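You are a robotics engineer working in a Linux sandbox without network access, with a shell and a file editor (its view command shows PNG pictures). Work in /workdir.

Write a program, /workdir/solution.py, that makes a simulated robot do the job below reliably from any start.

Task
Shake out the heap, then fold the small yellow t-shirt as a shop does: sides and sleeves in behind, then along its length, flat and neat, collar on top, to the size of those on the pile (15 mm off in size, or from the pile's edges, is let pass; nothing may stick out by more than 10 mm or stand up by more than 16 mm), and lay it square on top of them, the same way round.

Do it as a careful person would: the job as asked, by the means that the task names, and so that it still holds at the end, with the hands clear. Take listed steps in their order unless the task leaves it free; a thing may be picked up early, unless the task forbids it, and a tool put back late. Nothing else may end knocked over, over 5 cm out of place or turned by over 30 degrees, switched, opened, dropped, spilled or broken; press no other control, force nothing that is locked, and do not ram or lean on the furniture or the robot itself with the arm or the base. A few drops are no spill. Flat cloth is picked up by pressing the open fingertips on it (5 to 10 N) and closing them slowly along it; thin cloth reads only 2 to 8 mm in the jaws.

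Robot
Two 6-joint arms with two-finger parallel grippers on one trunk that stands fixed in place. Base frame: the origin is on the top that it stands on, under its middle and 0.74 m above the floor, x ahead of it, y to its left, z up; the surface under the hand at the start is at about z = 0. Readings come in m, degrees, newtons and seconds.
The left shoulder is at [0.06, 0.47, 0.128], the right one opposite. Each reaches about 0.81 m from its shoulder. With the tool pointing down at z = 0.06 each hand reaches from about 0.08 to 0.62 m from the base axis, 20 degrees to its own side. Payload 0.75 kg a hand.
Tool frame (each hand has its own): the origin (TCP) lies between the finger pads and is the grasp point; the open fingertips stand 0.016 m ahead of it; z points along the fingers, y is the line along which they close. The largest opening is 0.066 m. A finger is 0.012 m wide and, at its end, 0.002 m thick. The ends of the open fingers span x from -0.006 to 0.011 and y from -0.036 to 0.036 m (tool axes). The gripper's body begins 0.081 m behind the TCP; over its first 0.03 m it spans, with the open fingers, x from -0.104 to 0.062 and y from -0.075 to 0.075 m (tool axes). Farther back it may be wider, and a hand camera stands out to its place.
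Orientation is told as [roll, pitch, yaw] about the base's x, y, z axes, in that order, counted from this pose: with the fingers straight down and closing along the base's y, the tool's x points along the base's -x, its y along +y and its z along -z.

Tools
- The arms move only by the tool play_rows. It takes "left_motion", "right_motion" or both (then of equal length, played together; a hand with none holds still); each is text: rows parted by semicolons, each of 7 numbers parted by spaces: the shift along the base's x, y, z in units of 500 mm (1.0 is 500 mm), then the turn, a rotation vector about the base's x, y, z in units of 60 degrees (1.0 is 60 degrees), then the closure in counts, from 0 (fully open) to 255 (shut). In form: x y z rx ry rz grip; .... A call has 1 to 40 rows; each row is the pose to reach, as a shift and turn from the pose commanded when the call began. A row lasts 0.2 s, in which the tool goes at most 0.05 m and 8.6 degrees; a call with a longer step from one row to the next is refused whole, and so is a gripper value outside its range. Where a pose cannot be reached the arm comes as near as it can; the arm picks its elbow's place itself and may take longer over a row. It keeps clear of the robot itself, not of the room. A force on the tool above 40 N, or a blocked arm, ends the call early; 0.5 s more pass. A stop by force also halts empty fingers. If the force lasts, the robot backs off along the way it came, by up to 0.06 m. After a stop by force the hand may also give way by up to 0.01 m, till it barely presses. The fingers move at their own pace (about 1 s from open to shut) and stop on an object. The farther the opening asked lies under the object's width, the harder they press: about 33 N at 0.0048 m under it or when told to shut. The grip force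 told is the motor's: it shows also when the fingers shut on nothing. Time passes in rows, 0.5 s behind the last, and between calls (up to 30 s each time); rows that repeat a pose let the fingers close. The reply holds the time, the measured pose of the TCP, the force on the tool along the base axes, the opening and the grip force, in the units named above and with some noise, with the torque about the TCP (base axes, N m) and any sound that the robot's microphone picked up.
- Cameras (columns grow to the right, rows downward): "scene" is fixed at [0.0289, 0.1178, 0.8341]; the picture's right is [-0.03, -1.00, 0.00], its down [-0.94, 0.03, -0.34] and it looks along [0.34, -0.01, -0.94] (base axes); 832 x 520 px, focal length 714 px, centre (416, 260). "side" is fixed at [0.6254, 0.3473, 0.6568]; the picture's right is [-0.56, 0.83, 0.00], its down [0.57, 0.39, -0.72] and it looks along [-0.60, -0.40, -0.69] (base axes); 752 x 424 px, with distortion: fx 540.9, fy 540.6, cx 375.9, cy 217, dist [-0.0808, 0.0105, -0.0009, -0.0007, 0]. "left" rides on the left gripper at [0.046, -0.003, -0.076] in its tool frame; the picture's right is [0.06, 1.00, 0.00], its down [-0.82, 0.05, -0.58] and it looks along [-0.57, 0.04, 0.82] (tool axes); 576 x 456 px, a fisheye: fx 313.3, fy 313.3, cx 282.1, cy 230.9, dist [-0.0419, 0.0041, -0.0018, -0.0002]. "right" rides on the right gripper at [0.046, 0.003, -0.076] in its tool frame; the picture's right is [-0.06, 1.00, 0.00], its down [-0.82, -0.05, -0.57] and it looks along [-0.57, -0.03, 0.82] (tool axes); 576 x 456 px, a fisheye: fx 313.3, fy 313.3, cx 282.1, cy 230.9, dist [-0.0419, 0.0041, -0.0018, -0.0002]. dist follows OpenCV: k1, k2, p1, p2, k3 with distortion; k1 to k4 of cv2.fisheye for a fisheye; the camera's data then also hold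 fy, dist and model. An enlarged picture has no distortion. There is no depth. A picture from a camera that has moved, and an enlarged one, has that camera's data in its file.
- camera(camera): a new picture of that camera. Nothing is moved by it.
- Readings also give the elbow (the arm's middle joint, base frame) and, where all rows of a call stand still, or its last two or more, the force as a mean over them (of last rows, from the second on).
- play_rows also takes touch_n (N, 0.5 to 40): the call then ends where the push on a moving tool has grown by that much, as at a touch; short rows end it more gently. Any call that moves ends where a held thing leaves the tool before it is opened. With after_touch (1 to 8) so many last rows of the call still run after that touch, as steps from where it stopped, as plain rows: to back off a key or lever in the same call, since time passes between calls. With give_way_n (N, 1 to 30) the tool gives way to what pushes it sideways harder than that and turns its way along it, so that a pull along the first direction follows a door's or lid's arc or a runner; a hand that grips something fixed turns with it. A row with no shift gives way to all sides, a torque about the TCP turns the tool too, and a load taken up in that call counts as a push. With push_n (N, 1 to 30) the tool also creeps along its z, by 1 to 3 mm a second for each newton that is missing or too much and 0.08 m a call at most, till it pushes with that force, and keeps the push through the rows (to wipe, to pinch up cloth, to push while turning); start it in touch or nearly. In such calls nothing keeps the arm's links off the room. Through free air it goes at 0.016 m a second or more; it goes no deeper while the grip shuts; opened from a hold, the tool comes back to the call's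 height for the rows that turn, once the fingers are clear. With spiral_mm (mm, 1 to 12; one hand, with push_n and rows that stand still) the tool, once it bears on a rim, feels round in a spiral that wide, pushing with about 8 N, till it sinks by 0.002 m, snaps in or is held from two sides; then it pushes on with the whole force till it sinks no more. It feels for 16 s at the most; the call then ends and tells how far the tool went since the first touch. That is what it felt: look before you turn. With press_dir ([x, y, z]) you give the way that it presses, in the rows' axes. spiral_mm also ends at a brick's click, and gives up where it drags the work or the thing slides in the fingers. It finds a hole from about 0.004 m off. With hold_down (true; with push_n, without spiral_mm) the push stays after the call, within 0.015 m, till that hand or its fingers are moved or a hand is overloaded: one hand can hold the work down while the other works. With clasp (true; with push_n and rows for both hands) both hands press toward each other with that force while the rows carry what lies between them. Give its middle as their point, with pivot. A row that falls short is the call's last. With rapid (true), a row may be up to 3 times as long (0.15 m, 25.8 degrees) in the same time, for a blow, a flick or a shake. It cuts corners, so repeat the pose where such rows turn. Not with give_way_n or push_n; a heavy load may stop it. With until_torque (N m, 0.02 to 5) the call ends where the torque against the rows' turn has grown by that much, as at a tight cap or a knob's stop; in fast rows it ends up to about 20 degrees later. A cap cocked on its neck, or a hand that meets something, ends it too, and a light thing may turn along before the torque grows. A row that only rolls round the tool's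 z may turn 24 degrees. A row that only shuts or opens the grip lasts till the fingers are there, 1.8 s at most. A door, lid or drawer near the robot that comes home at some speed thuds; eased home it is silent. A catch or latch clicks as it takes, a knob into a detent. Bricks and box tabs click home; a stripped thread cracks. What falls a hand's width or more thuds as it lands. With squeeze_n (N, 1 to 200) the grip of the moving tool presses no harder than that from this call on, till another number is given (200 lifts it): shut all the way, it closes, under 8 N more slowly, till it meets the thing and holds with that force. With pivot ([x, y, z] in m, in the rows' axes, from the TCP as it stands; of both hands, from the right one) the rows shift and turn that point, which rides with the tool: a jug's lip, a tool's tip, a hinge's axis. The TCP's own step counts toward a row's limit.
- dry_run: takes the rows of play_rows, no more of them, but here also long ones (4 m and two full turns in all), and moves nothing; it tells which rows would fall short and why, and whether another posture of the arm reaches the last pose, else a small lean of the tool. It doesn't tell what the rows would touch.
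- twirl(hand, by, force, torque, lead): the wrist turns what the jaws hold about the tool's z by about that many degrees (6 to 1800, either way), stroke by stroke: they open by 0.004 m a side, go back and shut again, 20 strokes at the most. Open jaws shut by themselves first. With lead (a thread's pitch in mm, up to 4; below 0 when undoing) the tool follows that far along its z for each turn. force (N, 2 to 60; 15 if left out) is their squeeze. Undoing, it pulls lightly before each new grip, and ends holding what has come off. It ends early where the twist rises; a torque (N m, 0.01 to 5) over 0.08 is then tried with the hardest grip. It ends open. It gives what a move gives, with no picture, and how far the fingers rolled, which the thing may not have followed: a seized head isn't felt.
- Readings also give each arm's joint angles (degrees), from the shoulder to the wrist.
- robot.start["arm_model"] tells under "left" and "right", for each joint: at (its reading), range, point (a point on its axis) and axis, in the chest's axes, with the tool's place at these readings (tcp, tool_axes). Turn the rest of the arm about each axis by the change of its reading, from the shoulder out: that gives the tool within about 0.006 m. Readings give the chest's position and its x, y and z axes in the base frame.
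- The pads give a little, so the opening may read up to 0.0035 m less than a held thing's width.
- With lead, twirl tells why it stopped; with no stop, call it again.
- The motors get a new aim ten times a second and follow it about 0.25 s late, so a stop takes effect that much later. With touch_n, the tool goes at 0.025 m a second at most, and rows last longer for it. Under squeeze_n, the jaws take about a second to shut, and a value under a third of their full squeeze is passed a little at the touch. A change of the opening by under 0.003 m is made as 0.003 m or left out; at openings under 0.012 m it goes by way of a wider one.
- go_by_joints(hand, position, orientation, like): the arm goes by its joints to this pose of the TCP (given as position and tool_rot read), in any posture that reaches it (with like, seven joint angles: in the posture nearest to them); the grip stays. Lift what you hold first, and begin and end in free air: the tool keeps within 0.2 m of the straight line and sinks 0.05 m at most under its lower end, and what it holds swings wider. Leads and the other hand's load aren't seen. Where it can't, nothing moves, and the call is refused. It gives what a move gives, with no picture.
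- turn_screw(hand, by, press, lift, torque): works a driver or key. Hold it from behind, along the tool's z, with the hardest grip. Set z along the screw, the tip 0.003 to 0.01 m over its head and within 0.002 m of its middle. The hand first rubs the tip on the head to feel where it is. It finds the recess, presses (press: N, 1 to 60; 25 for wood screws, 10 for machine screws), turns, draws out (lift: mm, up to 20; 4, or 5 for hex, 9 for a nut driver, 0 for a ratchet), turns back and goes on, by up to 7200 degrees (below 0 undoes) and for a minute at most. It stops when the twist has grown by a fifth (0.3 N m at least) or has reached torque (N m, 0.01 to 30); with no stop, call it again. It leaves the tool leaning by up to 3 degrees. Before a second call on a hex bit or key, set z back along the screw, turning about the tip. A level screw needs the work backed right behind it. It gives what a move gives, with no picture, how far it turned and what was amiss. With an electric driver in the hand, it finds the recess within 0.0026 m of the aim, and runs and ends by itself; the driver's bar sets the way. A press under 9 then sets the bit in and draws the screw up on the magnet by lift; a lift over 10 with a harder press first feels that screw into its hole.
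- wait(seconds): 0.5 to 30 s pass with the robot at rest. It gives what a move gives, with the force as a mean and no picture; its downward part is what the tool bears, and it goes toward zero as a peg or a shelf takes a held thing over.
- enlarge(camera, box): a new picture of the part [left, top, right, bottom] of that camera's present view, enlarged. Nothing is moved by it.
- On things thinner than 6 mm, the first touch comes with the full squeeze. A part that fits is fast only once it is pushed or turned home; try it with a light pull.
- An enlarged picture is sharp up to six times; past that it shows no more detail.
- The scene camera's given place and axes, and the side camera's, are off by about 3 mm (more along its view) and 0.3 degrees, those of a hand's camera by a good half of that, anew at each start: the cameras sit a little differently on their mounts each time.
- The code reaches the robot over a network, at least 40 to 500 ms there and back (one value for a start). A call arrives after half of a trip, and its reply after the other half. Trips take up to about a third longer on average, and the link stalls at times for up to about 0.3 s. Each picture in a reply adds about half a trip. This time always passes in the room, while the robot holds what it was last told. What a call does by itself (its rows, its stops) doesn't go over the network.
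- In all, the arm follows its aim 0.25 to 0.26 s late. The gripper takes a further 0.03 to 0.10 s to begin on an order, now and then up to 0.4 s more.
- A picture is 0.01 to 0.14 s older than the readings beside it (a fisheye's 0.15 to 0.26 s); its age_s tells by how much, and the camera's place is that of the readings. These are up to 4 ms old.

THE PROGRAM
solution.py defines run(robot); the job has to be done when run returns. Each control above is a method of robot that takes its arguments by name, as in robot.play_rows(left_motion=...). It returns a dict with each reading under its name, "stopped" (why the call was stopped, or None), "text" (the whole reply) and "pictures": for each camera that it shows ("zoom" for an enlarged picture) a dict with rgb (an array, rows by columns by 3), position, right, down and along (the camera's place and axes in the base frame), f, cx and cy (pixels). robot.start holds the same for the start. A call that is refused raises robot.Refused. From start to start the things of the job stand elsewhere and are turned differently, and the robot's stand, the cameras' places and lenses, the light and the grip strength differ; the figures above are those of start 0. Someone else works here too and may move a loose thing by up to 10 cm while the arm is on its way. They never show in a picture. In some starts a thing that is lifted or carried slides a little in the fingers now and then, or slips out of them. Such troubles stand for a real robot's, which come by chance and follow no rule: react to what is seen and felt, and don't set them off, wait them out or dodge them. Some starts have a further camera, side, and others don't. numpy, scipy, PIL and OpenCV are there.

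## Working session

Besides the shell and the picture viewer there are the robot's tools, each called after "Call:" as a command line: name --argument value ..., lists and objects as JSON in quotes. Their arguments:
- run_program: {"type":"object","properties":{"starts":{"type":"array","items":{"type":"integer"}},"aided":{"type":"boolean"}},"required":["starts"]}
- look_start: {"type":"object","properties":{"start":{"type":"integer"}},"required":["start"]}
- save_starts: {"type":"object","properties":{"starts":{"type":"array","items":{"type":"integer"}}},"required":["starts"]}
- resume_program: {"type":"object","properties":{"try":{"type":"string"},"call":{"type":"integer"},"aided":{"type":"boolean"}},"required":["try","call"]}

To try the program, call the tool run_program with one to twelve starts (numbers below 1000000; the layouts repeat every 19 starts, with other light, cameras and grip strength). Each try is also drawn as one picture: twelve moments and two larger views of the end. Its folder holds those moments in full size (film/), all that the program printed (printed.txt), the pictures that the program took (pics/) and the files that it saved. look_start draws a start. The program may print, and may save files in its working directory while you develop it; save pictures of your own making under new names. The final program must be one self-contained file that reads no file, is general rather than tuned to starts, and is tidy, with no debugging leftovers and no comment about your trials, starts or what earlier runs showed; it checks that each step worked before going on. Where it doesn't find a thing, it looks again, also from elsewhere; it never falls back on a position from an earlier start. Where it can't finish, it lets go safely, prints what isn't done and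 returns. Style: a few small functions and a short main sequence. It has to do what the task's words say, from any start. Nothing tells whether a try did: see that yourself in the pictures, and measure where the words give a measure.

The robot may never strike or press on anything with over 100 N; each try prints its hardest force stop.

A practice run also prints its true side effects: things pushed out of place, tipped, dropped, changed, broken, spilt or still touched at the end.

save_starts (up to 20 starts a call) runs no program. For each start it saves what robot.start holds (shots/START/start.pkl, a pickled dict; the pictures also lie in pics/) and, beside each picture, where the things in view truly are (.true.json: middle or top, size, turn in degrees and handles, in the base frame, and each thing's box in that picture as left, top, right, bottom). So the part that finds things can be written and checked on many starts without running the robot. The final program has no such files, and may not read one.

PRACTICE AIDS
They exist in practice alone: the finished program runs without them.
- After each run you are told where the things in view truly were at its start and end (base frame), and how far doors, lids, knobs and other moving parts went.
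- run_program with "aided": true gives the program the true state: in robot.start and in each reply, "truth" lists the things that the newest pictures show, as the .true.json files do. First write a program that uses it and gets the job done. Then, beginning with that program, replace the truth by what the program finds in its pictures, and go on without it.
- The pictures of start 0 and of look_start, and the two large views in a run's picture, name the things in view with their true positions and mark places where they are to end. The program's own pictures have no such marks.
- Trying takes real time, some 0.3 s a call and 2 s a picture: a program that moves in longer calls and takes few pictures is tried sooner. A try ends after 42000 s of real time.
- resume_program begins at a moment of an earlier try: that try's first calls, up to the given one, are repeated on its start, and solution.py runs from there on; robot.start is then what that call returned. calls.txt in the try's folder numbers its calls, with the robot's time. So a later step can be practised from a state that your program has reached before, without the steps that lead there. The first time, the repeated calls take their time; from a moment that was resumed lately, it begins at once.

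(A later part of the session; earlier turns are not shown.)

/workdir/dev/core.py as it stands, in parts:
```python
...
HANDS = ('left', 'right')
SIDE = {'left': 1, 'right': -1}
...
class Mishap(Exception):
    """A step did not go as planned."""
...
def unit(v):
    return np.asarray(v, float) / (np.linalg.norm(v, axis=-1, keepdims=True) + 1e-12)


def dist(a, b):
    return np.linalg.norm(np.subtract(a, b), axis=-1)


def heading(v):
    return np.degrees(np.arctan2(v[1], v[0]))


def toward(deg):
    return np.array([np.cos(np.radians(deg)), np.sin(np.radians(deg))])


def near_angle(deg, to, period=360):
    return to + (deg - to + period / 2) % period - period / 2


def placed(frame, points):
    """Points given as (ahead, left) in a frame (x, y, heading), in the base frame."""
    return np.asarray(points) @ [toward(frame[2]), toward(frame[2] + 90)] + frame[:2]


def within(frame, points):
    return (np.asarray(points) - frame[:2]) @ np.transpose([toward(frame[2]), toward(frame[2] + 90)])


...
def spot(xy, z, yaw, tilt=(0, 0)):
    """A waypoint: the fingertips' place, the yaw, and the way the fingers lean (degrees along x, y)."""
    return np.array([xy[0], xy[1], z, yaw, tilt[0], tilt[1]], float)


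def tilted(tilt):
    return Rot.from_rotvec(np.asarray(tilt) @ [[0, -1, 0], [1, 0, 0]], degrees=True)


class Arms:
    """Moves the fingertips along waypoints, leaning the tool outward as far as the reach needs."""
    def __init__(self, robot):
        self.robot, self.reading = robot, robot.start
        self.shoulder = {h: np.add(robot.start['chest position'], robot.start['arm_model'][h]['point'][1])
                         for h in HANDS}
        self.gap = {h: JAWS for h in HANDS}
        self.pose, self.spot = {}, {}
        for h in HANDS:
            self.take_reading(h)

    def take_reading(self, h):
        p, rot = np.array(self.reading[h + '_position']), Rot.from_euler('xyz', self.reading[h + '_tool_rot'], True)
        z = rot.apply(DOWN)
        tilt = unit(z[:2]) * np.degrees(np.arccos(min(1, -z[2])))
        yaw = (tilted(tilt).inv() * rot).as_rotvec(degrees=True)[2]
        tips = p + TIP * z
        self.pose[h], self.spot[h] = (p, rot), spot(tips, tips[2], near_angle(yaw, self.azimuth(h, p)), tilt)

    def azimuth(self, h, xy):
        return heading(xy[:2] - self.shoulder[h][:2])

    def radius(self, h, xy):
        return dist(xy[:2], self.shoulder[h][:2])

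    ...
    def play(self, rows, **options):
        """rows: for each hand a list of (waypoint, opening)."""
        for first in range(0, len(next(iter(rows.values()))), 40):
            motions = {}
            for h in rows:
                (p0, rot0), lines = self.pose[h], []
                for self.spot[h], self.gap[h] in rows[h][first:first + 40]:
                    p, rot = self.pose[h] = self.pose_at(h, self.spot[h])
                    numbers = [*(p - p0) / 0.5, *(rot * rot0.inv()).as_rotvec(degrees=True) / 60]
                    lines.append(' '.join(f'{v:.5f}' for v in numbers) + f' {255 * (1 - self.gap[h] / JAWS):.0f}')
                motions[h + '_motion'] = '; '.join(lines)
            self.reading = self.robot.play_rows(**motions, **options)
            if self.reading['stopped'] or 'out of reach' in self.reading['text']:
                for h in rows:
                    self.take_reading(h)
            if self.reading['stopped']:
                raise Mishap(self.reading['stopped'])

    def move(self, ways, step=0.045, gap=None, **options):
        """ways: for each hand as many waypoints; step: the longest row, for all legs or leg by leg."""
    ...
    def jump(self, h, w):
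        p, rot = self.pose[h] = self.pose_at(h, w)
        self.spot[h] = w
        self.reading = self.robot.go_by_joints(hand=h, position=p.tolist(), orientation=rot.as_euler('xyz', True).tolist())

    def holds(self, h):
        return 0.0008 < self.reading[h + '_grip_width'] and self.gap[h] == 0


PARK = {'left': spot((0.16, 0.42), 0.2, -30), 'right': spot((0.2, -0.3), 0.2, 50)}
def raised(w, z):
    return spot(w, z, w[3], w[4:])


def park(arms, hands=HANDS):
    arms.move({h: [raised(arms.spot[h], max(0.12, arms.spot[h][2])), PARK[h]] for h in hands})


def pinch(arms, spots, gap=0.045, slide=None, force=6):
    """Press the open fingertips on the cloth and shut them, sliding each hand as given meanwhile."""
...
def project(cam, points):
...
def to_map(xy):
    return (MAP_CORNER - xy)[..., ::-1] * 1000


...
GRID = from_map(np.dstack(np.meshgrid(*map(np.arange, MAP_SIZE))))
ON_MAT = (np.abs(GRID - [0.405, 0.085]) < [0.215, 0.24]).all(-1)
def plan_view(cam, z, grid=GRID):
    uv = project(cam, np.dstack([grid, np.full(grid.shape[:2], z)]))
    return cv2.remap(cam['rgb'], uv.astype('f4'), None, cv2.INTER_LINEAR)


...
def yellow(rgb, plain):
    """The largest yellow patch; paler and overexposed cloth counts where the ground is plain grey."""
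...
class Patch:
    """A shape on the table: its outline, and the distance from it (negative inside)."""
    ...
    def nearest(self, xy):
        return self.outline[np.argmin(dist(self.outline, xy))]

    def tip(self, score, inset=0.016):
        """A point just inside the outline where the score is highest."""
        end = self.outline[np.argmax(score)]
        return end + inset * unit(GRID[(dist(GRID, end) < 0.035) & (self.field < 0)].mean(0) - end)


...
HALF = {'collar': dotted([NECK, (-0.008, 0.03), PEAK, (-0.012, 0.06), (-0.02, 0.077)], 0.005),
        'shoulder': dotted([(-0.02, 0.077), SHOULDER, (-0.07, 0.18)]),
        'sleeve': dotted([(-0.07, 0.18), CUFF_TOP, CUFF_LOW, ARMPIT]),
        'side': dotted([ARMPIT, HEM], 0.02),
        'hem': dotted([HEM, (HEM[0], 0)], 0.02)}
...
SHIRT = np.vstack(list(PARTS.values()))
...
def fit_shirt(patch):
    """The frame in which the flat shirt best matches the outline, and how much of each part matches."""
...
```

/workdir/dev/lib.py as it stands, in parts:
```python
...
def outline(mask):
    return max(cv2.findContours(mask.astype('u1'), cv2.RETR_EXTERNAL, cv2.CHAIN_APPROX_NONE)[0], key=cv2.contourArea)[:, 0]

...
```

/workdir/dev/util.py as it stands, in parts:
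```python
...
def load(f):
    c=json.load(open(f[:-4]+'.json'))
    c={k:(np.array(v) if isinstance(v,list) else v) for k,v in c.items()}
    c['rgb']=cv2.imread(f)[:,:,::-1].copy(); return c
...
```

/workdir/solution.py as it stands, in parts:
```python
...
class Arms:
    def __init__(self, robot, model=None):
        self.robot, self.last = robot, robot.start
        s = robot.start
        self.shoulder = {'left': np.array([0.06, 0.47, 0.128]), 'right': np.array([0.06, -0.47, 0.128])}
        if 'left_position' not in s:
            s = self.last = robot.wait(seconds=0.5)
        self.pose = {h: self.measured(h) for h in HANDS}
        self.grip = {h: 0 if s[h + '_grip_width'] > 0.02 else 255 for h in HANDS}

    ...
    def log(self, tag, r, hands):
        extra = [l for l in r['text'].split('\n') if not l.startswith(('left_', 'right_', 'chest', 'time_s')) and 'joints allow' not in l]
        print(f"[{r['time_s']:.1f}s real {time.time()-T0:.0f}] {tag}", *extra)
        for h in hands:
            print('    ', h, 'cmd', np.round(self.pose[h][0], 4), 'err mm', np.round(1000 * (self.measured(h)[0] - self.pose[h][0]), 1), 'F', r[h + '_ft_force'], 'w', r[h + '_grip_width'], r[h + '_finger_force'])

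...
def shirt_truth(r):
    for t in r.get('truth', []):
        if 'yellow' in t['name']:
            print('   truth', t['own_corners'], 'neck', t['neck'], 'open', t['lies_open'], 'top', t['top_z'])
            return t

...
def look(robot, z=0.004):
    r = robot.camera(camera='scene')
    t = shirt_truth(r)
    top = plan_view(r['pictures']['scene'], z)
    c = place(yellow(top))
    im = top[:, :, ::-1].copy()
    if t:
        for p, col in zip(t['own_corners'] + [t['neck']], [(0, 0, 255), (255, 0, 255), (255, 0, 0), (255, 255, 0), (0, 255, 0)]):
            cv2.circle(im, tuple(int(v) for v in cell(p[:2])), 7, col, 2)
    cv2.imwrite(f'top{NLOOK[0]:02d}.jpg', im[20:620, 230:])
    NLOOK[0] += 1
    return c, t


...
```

View /workdir/dev/m.png

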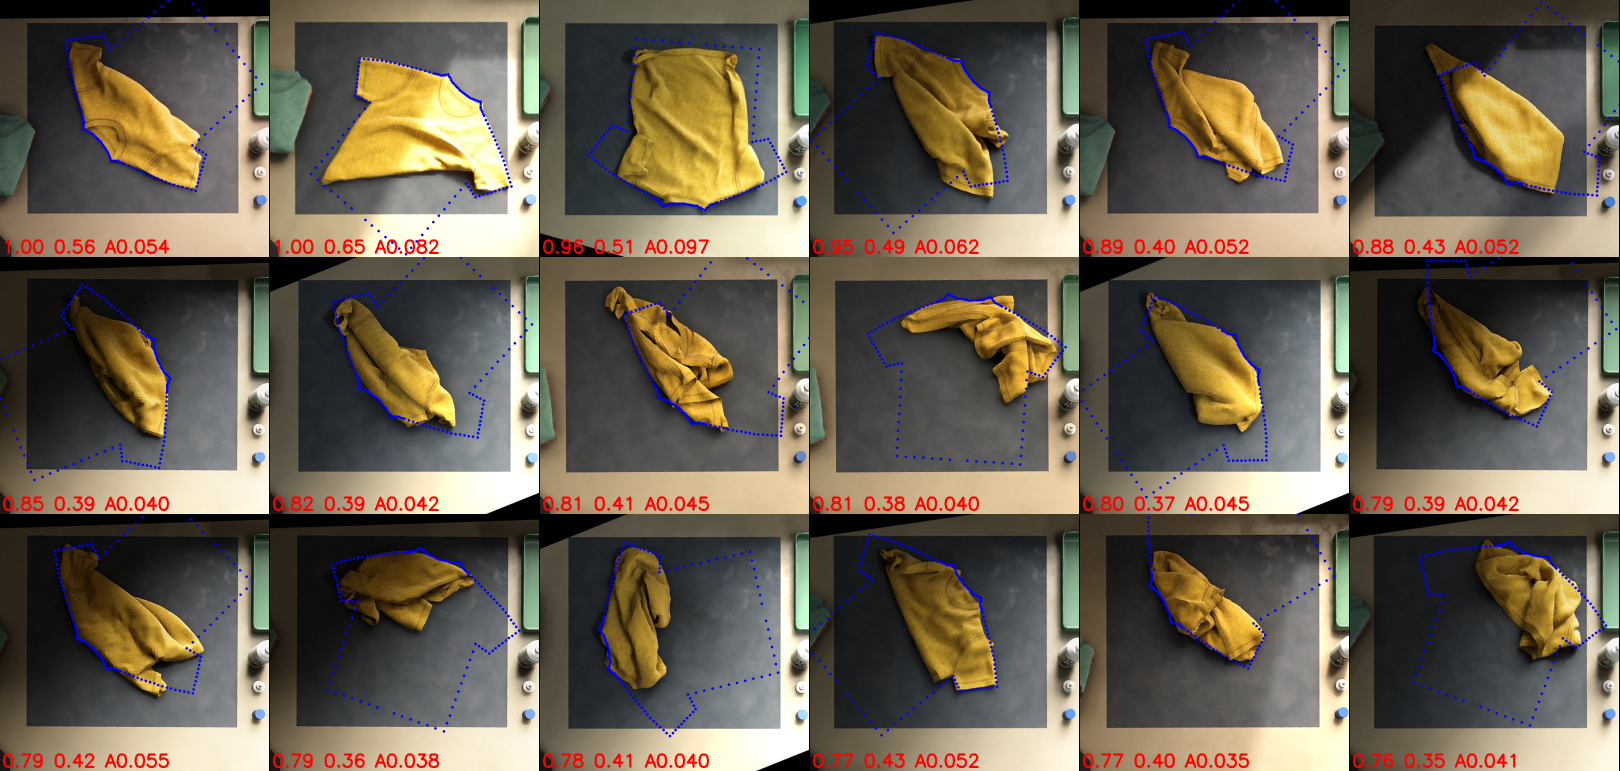

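```bash
cd /workdir && cat > dev/dbg.py <<'E'

# ================================================================ DEBUG
import builtins, os, time, traceback
T0 = time.time()
try: START = int(os.getcwd().split('start')[-1].split('_')[0])
except ValueError: START = int(os.environ.get('START', 0))
def print(*a):
    with open('log.txt', 'a') as f: builtins.print(*a, file=f)
TRUTH = {}
class Spy:
    def __init__(s, robot):
        s.r, s.start, s.Refused, s.arms, s.n, s.shots = robot, robot.start, robot.Refused, None, 0, 0
        s.note(s.start)
        if 'arm_model' not in s.start or 'left_position' not in s.start:
            s.start = dict(robot.wait(seconds=0.5), arm_model={h: {'point': [0, [0.06, 0.47 * SIDE[h], 0]]} for h in HANDS})
    def note(s, r):
        for t in r.get('truth') or []:
            if 'yellow t-shirt' in t['name']: TRUTH['shirt'] = t
            if 'folded green' in t['name']: TRUTH['pile'] = t
    def __getattr__(s, name):
        def call(**k):
            r = getattr(s.r, name)(**k); s.n += 1; s.note(r)
            if name in ('play_rows', 'go_by_joints'):
                tag = '/'.join(f.name for f in traceback.extract_stack()[-5:-1] if f.name not in ('play', 'move', 'run', 'main'))
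                hs = [h for h in HANDS if h + '_motion' in k or k.get('hand') == h]
                extra = [l for l in r['text'].split('\n') if not l.startswith(('left_', 'right_', 'chest', 'time_s')) and 'joints allow' not in l]
                print(f"#{s.n} {r['time_s']:.1f}s/{time.time()-T0:.0f} {tag}", *[f"| {h[0]} {np.round(s.arms.spot[h][:3] * 1000).astype(int).tolist()} e{np.round(1000 * (r[h + '_position'] - s.arms.pose[h][0])).astype(int).tolist()} F{np.round(r[h + '_ft_force']).astype(int).tolist()} w{r[h + '_grip_width'] * 1000:.1f}".replace(', ', ',') for h in hs], *extra)
            return r
        return call
    def save(s, top, marks=(), text=''):
        im = top[:, :, ::-1].copy(); t = TRUTH.get('shirt')
        if t:
            print('   truth', t['own_corners'], 'neck', t['neck'], 'open', t['lies_open'], 'top', t['top_z'])
            for p, col in zip(t['own_corners'] + [t['neck']], [(0, 0, 255), (255, 0, 255), (255, 0, 0), (255, 255, 0), (0, 255, 0)]):
                cv2.circle(im, tuple(int(v) for v in to_map(p[:2])), 7, col, 2)
        for p in marks: cv2.circle(im, tuple(int(v) for v in to_map(p[:2])), 2, (255, 255, 255), -1)
        im = im[20:620, 230:].copy(); cv2.putText(im, text, (5, 590), 0, 1.0, (0, 0, 255), 2)
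        print(f'   top{s.shots:02d} (call {s.n})', text)
        cv2.imwrite(f'top{s.shots:02d}.jpg', im); s.shots += 1
def true_face_up(frame):
    c = np.array(TRUTH['shirt']['own_corners'])[:, :2]
    return within(frame, c[3])[1] > within(frame, c[2])[1]
E
cat > dev/e4.py <<'E'

K = START % 19
HOLD = [(-0.05, 0.13), (-0.068, 0.17), (-0.09, 0.205)][K % 3]
FOLD = K // 3 % 3
MID_Y, COLLAR_X = 0.055, 0.585

def look(arms, fit=True):
    top = plan_view(arms.robot.camera(camera='scene')['pictures']['scene'], 0.004)
    P = Patch(yellow(top, ON_MAT))
    if not fit:
        arms.robot.save(top)
        return P
    frame, match = fit_shirt(P)
    arms.robot.save(top, placed(frame, SHIRT), ' '.join(f'{min(9, int(v * 10))}' for v in match.values()) + f' A{P.area:.3f}')
    return P, frame, match

def let_go(arms, hands, gap=0.03):
    arms.move({h: [arms.spot[h]] for h in hands}, gap=gap)
    park(arms, hands)

def trail(arms, P, xy):
    h = 'left'
    inward = GRID[(dist(GRID, xy) < 0.04) & (P.field < 0)].mean(0) - xy
    pinch(arms, {h: spot(xy, 0, near_angle(heading(inward) + 90, arms.azimuth(h, xy), 180))}, gap=0.04)
    high, dip = spot((0.27, 0.03), 0.58, -60), spot((0.27, 0.03), 0.48, -60)
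    arms.move({h: [spot((xy + P.middle) / 2, 0.25, -60), high]})
    arms.move({h: [dip, high, dip, high, high]}, step=0.14, rapid=True)
    arms.move({h: [spot((0.18, -0.06), 0.5, -60), spot((0.18, -0.06), 0.49, -60), spot((0.32, 0.013), 0.39, -60), spot((0.47, 0.09), 0.22, -60), spot((0.6, 0.16), 0.025, -60)]})
    let_go(arms, [h], 0.045)

def pair(middle, z, span, angle, tilt=0):
    """Both hands on a line; angle: the way the line faces."""
    return {h: spot(middle + SIDE[h] * span / 2 * toward(angle + 90), z, angle - 90 * SIDE[h], tilt * toward(angle - 90 * SIDE[h])) for h in HANDS}

def move_pairs(arms, pairs, **options):
    arms.move({h: [p[h] for p in pairs] for h in HANDS}, **options)

def spread(arms, left, right, span, end, angle=0):
    middle, apart, facing = (left + right) / 2, dist(left, right), near_angle(heading(left - right) - 90, 0)
    pinch(arms, pair(middle, 0, apart, facing), gap=0.04)
    at = lambda x, z: pair(np.array([x, MID_Y]), z, span, 0)
    move_pairs(arms, [pair((middle + [0.33, MID_Y]) / 2, 0.2, min(apart, span), facing / 2), at(0.3, 0.44)])
    move_pairs(arms, [at(0.37, 0.38), at(0.3, 0.46), at(0.37, 0.38), at(0.3, 0.44), at(0.3, 0.44)], step=0.14, rapid=True)
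    if not all(map(arms.holds, HANDS)): raise Mishap('slipped')
    move_pairs(arms, [at(0.15, 0.41), at(0.15, 0.38), at(0.15, 0.36)], step=0.035)
    start = np.array([0.15, MID_Y])
    move_pairs(arms, [pair(start + t * (end - start), z, span, angle * t) for t, z in ((0.4, 0.25), (0.85, 0.06), (1, 0.012))], step=[0.04, 0.04, 0.03])
    let_go(arms, HANDS, 0.04)

def unfold(arms):
    last = None
    for attempt in range(12):
        P, frame, match = look(arms)
        top = np.mean([match[k, s] for k in ('collar', 'shoulder') for s in (1, -1)])
        try:
            if top > 0.92 and P.area > 0.05 or top > 0.75 and P.area > 0.085:
                neck = project(arms.robot.start['pictures']['scene'], [*placed(frame, (-0.03, 0)), 0])
                arms.robot.enlarge(camera='scene', box=[int(v) for v in np.clip([*(neck - [96, 60]), *(neck + [96, 60])], 0, [832, 520] * 2)])
                up = true_face_up(frame)
                print('   face up', up, 'frame', np.round(frame, 3))
                if last == 'shoulders' and not up and np.mean(list(match.values())) > 0.7 and P.area > 0.105 and abs(frame[2]) < 20:
                    return P, frame
                hold = HOLD if min(match['sleeve', 1], match['sleeve', -1]) > 0.3 else (-0.05, 0.13)
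                edge = [P.nearest(placed(frame, np.multiply(hold, [1, s]))) for s in ((-1, 1) if up else (1, -1))]
                left, right = edge - 0.012 * toward(frame[2])
                facing = near_angle(heading(left - right) - 90, 0)
                if abs(facing) < 100 and max(arms.radius('left', left), arms.radius('right', right)) < 0.72:
                    last = 'shoulders'
                    spread(arms, left, right, dist(left, right), np.array([COLLAR_X + hold[0] - 0.012, MID_Y]))
                else:
                    last = 'swap'
                    spread(arms, right, left, dist(left, right), np.array([0.37, -0.03]), -88)
                continue
            if last == 'trail':
                far = P.tip(P.outline @ toward(28))
                tail = P.tip(dist(P.outline, far))
                print('   rope', round(dist(far, tail), 3))
                if dist(far, tail) > 0.355:
                    last = 'ends'
                    spread(arms, far, tail, min(dist(far, tail) + 0.015, 0.43), np.array([0.55, 0.07]))
                    continue
            elif last == 'ends':
                tail = P.tip(-P.outline[:, 0])
            else:
                tail = P.tip(dist(P.outline, P.middle), 0.01)
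            last = 'trail'
            trail(arms, P, tail)
        except Mishap as e:
            print('   MISHAP', e)
            last = None
            let_go(arms, HANDS, 0.05)
        finally:
            if arms.spot['left'][2] > 0.15:
                for h in HANDS: arms.jump(h, PARK[h])
    return None, None

def arc(a, b, height, end_z, tilt):
    way = []
    for t in np.linspace(0, 1, 9)[1:]:
        s = (t + (1 - np.cos(np.pi * t)) / 2) / 2
        way.append(spot(a[:2] + s * (b - a[:2]), 0.003 + (end_z - 0.003) * t + height * np.sin(np.pi * t), a[3], a[4:] + t * (tilt - a[4:])))
    return way

def fold_side(arms, P, frame, s):
    own, other = HANDS[::s]
    inward = -s * toward(frame[2] + 90)
    corner = P.outline[np.argmax(within(frame, P.outline) @ [-1, s])]
    edges = {own: P.nearest(placed(frame, (-0.13, s * 0.216))), other: P.nearest(corner + 0.03 * toward(frame[2]) - 0.01 * inward)}
    spots, slide, held = {}, {}, {}
    for h, e in edges.items():
        az = arms.azimuth(h, e)
        if FOLD == 2:
            held[h] = e + 0.012 * inward
            spots[h], slide[h] = spot(held[h], 0, near_angle(frame[2] + 90, az, 180), 30 * inward * (h == own)), (0, 0)
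        else:
            held[h] = e + 0.02 * inward
            spots[h], slide[h] = spot(held[h] - 0.018 * inward, 0, frame[2]), 0.018 * inward
    pinch(arms, spots, gap=0.036, slide=slide)
    ways = {}
    for h in spots:
        r = s * within(frame, held[h])[1] - 0.088
        ways[h] = arc(arms.spot[h], held[h] + 2 * r * inward, 0.012 + 0.6 * r, 0.014, -40 * inward * (h == other) * (FOLD > 0))
    arms.move({h: w[:4] for h, w in ways.items()}, step=0.03)
    arms.robot.camera(camera='scene')
    arms.move({h: w[4:] for h, w in ways.items()}, step=0.03)
    arms.move({h: [arms.spot[h] + spot(0.01 * inward * (FOLD < 2), 0, 0)] * 3 for h in HANDS}, gap=0.025)
    arms.move({h: [arms.spot[h] + spot(0.02 * inward, 0.02, 0), arms.spot[h] + spot(0.02 * inward, 0.1, 0), PARK[h]] for h in HANDS})

def extent(P, angle):
    q = within(np.array([0, 0, angle]), GRID[P.field < 0])
    return q.min(0), q.max(0)

def fold_length(arms, P, frame):
    pts = within(frame, GRID[P.field < 0])
    top, low = pts[abs(pts[:, 0] + 0.06) < 0.02, 1], pts[pts[:, 0] < pts[:, 0].min() + 0.05]
    hem = np.percentile(low[:, 0], 15) - 0.005
    half = np.ptp(top) / 2 - 0.02
    a = placed(frame, (-0.032, top.mean()))
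    b = placed(frame, (hem + 0.022, low[:, 1].mean()))
    print('   length fold', np.round([*a, *b, half, hem], 3))
    start, end = pair(a, 0, 2 * half, frame[2], 28), pair(b, 0, 2 * half, frame[2], 28)
    pinch(arms, start, gap=0.04)
    ways = {h: arc(arms.spot[h], end[h][:2], 0.125, 0.022, end[h][4:] + 25 * toward(frame[2])) for h in HANDS}
    arms.move({h: w[:5] for h, w in ways.items()}, step=0.03)
    arms.robot.camera(camera='scene')
    arms.move({h: w[5:] for h, w in ways.items()}, step=0.03)
    arms.move({h: [arms.spot[h]] for h in HANDS}, gap=0.025)
    back = -0.03 * toward(frame[2])
    arms.move({h: [arms.spot[h] + spot(back, 0.01, 0), arms.spot[h] + spot(back, 0.1, 0), PARK[h]] for h in HANDS})

def carry(arms, P, frame):
    h = 'left'
    if 'pile' not in TRUTH: arms.robot.camera(camera='left')
    t = TRUTH['pile']
    pile = np.array([*t['centre'][:2], t['yaw'] + 90])
    pts = within(frame, GRID[P.field < 0])
    print('   packet', np.round(np.ptp(pts, axis=0), 3))
    edge = P.nearest(placed(frame, (pts[:, 0].max() + 0.01, pts[:, 1].mean())))
    sign = 1 if pile[2] > 0 else -1
    inset = [0.0, 0.012][K % 2]
    pinch(arms, {h: spot(edge - inset * toward(frame[2]), 0, frame[2] + 90 * sign)}, gap=0.05)
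    w = arms.spot[h]
    arms.move({h: [w + spot(-0.03 * toward(frame[2]), 0.1, 0), w + spot(-0.12 * toward(frame[2]), 0.3, 0)]}, step=0.03)
    arms.robot.camera(camera='right')
    yaw = pile[2] - 90 * sign
    at = lambda a, z: spot(placed(pile, (a, 0)), 0.041 + z, yaw)
    arms.move({h: [at(0.11, 0.25), at(0.11, 0.21)]}, step=0.03)
    arms.robot.camera(camera='scene')
    arms.move({h: [at(0.07, 0.18), at(-0.01, 0.125), at(-0.065, 0.06), at(-0.095 + inset, 0.008)]}, step=0.02)
    arms.move({h: [arms.spot[h]]}, gap=0.045)
    arms.move({h: [raised(arms.spot[h], 0.2), spot(placed(pile, (-0.12, 0)), 0.22, pile[2])]})
    arms.robot.camera(camera='left')
    arms.jump(h, spot((0.12, 0.24), 0.23, -60))
    arms.robot.camera(camera='scene')
    print('   END', TRUTH)

def run(robot):
    robot = Spy(robot)
    arms = robot.arms = Arms(robot)
    for h in HANDS:
        arms.jump(h, PARK[h])
    P, frame = unfold(arms)
    if P is None: return
    try:
        for s in (1, -1):
            fold_side(arms, P, frame, s)
            P = look(arms, False)
        fold_length(arms, P, frame)
        carry(arms, look(arms, False), frame)
    except Mishap as e:
        print('   MISHAP', e)
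E
cat > dev/fake.py <<'E'
"""Kinematic stand-in: checks row limits; prints lean, roll and hand gaps."""
import sys,pickle,os,builtins
sys.path.insert(0,'/workdir')
import numpy as np
from scipy.spatial.transform import Rotation as Rot
import solution as S
class Fake:
    class Refused(Exception): pass
    def __init__(s,i):
        s.start=pickle.load(open(f'/workdir/shots/{i}/start.pkl','rb')); s.st={k:v for k,v in s.start.items() if k!='pictures'}; s.st['text']=''
    def get(s,h): return np.array(s.st[h+'_position']),Rot.from_euler('xyz',s.st[h+'_tool_rot'],degrees=True)
    def put(s,h,p,r): s.st[h+'_position']=list(p); s.st[h+'_tool_rot']=list(r.as_euler('xyz',degrees=True))
    def go_by_joints(s,hand,position,orientation,**k):
        s.put(hand,position,Rot.from_euler('xyz',orientation,degrees=True)); return dict(s.st)
    def wait(s,seconds): return dict(s.st)
    def play_rows(s,rapid=False,**k):
        notes={}
        for h in S.HANDS:
            if h+'_motion' not in k: continue
            p0,r0=pp,pr=s.get(h); rows=k[h+'_motion'].split(';'); assert len(rows)<=40
            sh=np.array([.06,.47*S.SIDE[h],.128])
            for row in rows:
                v=np.array(row.split(),float); p=p0+v[:3]*.5; r=Rot.from_rotvec(v[3:6]*60,degrees=True)*r0
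                m=3 if rapid else 1
                assert np.linalg.norm(p-pp)<=.05*m and np.degrees((r*pr.inv()).magnitude())<=8.6*m and 0<=v[6]<=255
                body=p+r.apply([[x,y,.081] for x in(.104,-.062) for y in(-.075,.075)])
                if body[:,2].min()<0.0: notes[h+' body z']=round(body[:,2].min(),3)
                if np.linalg.norm(p-sh)>.76: notes[h+' far']=round(np.linalg.norm(p-sh),3)
                z=r.apply([0,0,-1]); yaw=(S.tilted(S.unit(z[:2])*np.degrees(np.arccos(min(1,-z[2])))).inv()*r).as_rotvec(degrees=True)[2]
                rel=S.near_angle(yaw-S.heading(p-sh),0)
                if abs(rel)>135: notes[h+' roll']=round(rel)
                pp,pr=p,r
            s.put(h,p,r); s.st[h+'_grip_width']=max(.003,.066*(1-v[6]/255))
        s.st['time_s']+=.2*len(rows)+.7
        return dict(s.st,text=str(notes) if notes else '')
    def enlarge(s,camera,box): return {'pictures':{'zoom':s.start['pictures'][camera]}}
    def camera(s,camera): return {'pictures':{camera:s.start['pictures'][camera]}}
def setup(i=6):
    os.makedirs('/tmp/fk',exist_ok=True); os.chdir('/tmp/fk'); open('log.txt','w')
    r=S.Spy(Fake(i)); A=r.arms=S.Arms(r)
    for h in S.HANDS: A.jump(h,S.PARK[h])
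    return A
def poly(pts):
    import cv2
    m=np.zeros(S.GRID.shape[:2],'u1'); cv2.fillPoly(m,[S.to_map(pts).astype('i4')],1); return S.Patch(m>0)
def flat(frame):
    h=np.vstack(list(S.HALF.values())); return poly(S.placed(frame,np.vstack([h,h[::-1]*[1,-1]])))
def rect(frame,a0,a1,w=.09): return poly(S.placed(frame,[(a0,w),(a1,w),(a1,-w),(a0,-w)]))
E
cat dev/core.py dev/dbg.py dev/e4.py > solution.py
cat > /tmp/f.py <<'E'
import sys,time; sys.path.insert(0,'/workdir/dev')
from fake import *
A=setup(); P,f,m=S.look(A); S.trail(A,P,P.tip(S.dist(P.outline,P.middle)))
a=np.array
S.spread(A,a([.59,.16]),a([.23,-.04]),.43,a([.55,.07]))
S.spread(A,a([.3,.2]),a([.53,-.1]),.41,a([.37,-.03]),-88)
S.spread(A,a([.17,-.03]),a([.55,-.03]),.34,a([.5,.055]))
fr=a([.585,.055,0]); P=flat(fr)
S.fold_side(A,P,fr,1);S.fold_side(A,P,fr,-1);S.fold_length(A,rect(fr,0,-.385),fr)
S.TRUTH['pile']={'centre':[.3,.45],'yaw':-100}
S.carry(A,rect(fr,-.19,-.39),fr)
E
START=3 python /tmp/f.py; sed 's/ e\[[^]]*\] F\[[^]]*\]//g' /tmp/fk/log.txt
```

```text
#1 0.0s/0 <module>/setup/jump | l [160,420,200] w66.1 
#2 0.0s/0 <module>/setup/jump | r [200,-300,200] w66.1 
   top00 (call 3) 9 0 0 0 0 7 3 0 0 0 A0.029
#4 4.5s/0 trail/pinch | l [282,208,3] w40.1 
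#5 6.4s/0 <module>/trail/pinch | l [282,208,3] w3.0 
#6 11.9s/0 <module>/trail | l [270,30,580] w3.0 
#7 13.6s/0 <module>/trail | l [270,30,580] w3.0 
#8 18.7s/0 <module>/trail | l [600,160,25] w3.0 
#9 19.6s/0 trail/let_go | l [600,160,25] w45.0 
#10 24.1s/0 let_go/park | l [160,420,200] w45.0 
#11 30.2s/0 spread/pinch | l [590,160,3] w40.1 | r [230,-40,3] w40.1 
#12 32.1s/0 <module>/spread/pinch | l [590,160,3] w3.0 | r [230,-40,3] w3.0 
#13 36.0s/0 spread/move_pairs | l [300,270,440] w3.0 | r [300,-160,440] w3.0 
#14 37.7s/0 spread/move_pairs | l [300,270,440] w3.0 | r [300,-160,440] w3.0 
#15 39.8s/1 spread/move_pairs | l [150,270,360] w3.0 | r [150,-160,360] w3.0 
#16 43.5s/1 spread/move_pairs | l [550,285,12] w3.0 | r [550,-145,12] w3.0 
#17 44.4s/1 spread/let_go | l [550,285,12] w40.1 | r [550,-145,12] w40.1 
#18 48.3s/1 let_go/park | l [160,420,200] w40.1 | r [200,-300,200] w40.1 
#19 53.0s/1 spread/pinch | l [300,200,3] w40.1 | r [530,-100,3] w40.1 
#20 54.9s/1 <module>/spread/pinch | l [300,200,3] w3.0 | r [530,-100,3] w3.0 
#21 58.0s/1 spread/move_pairs | l [300,260,440] w3.0 | r [300,-150,440] w3.0 
#22 59.7s/1 spread/move_pairs | l [300,260,440] w3.0 | r [300,-150,440] w3.0 
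#23 61.8s/1 spread/move_pairs | l [150,260,360] w3.0 | r [150,-150,360] w3.0 
#24 66.1s/1 spread/move_pairs | l [575,-23,12] w3.0 | r [165,-37,12] w3.0 
#25 67.0s/1 spread/let_go | l [575,-23,12] w40.1 | r [165,-37,12] w40.1 
#26 73.9s/1 let_go/park | l [160,420,200] w40.1 | r [200,-300,200] w40.1 
#27 79.8s/1 spread/pinch | l [170,-30,3] w40.1 | r [550,-30,3] w40.1 {'right roll': 138}
#28 81.7s/1 <module>/spread/pinch | l [170,-30,3] w3.0 | r [550,-30,3] w3.0 {'right roll': 138}
#29 85.8s/1 spread/move_pairs | l [300,225,440] w3.0 | r [300,-115,440] w3.0 
#30 87.5s/1 spread/move_pairs | l [300,225,440] w3.0 | r [300,-115,440] w3.0 
#31 89.6s/1 spread/move_pairs | l [150,225,360] w3.0 | r [150,-115,360] w3.0 
#32 93.3s/1 spread/move_pairs | l [500,225,12] w3.0 | r [500,-115,12] w3.0 
#33 94.2s/1 spread/let_go | l [500,225,12] w40.1 | r [500,-115,12] w40.1 
#34 97.3s/1 let_go/park | l [160,420,200] w40.1 | r [200,-300,200] w40.1 
#35 102.6s/1 fold_side/pinch | l [456,269,3] w36.0 | r [230,199,3] w36.0 
#36 104.5s/1 <module>/fold_side/pinch | l [456,251,3] w3.0 | r [230,181,3] w3.0 
#37 106.8s/1 <module>/fold_side | l [456,143,85] w3.0 | r [230,143,43] w3.0 
#39 109.1s/1 <module>/fold_side | l [456,35,14] w3.0 | r [230,105,14] w3.0 
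#40 110.4s/1 <module>/fold_side | l [456,25,14] w25.1 | r [230,95,14] w25.1 
#41 114.9s/1 <module>/fold_side | l [160,420,200] w25.1 | r [200,-300,200] w25.1 
#42 119.8s/1 fold_side/pinch | l [230,-88,3] w36.0 | r [455,-158,3] w36.0 
#43 121.7s/1 <module>/fold_side/pinch | l [230,-70,3] w3.0 | r [455,-140,3] w3.0 
#44 124.0s/1 <module>/fold_side | l [230,-33,43] w3.0 | r [455,-33,85] w3.0 
#46 126.3s/1 <module>/fold_side | l [230,4,14] w3.0 | r [455,74,14] w3.0 
#47 127.6s/1 <module>/fold_side | l [230,14,14] w25.1 | r [455,84,14] w25.1 
#48 132.3s/1 <module>/fold_side | l [160,420,200] w25.1 | r [200,-300,200] w25.1 
   length fold [ 0.553  0.055  0.224  0.055  0.07  -0.383]
#49 137.0s/1 fold_length/pinch | l [553,125,3] w40.1 | r [553,-15,3] w40.1 
#50 138.9s/1 <module>/fold_length/pinch | l [553,125,3] w3.0 | r [553,-15,3] w3.0 
#51 141.6s/1 <module>/fold_length | l [336,125,130] w3.0 | r [336,-15,130] w3.0 
#53 143.5s/1 <module>/fold_length | l [224,125,22] w3.0 | r [224,-15,22] w3.0 
#54 144.4s/1 <module>/fold_length | l [224,125,22] w25.1 | r [224,-15,22] w25.1 
#55 147.7s/1 <module>/fold_length | l [160,420,200] w25.1 | r [200,-300,200] w25.1 
   packet [0.2  0.18]
#56 151.4s/1 carry/pinch | l [383,55,3] w50.0 
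#57 153.3s/1 <module>/carry/pinch | l [383,55,3] w3.0 
#58 156.4s/2 <module>/carry | l [263,55,303] w3.0 
#60 162.1s/2 <module>/carry | l [408,431,251] w3.0 
#62 166.0s/2 <module>/carry | l [218,464,49] w3.0 
#63 166.9s/2 <module>/carry | l [218,464,49] w45.0 
#64 170.8s/2 <module>/carry | l [182,471,220] w45.0 
#66 170.8s/2 <module>/carry/jump | l [120,240,230] w45.0 
   END {'pile': {'centre': [0.3, 0.45], 'yaw': -100}}
```

```bash
cd /workdir && sed -i 's/for attempt in range(12):/for attempt in range(9):/' dev/e4.py && cat dev/core.py dev/dbg.py dev/e4.py > solution.py
```

```text
(no output)
```

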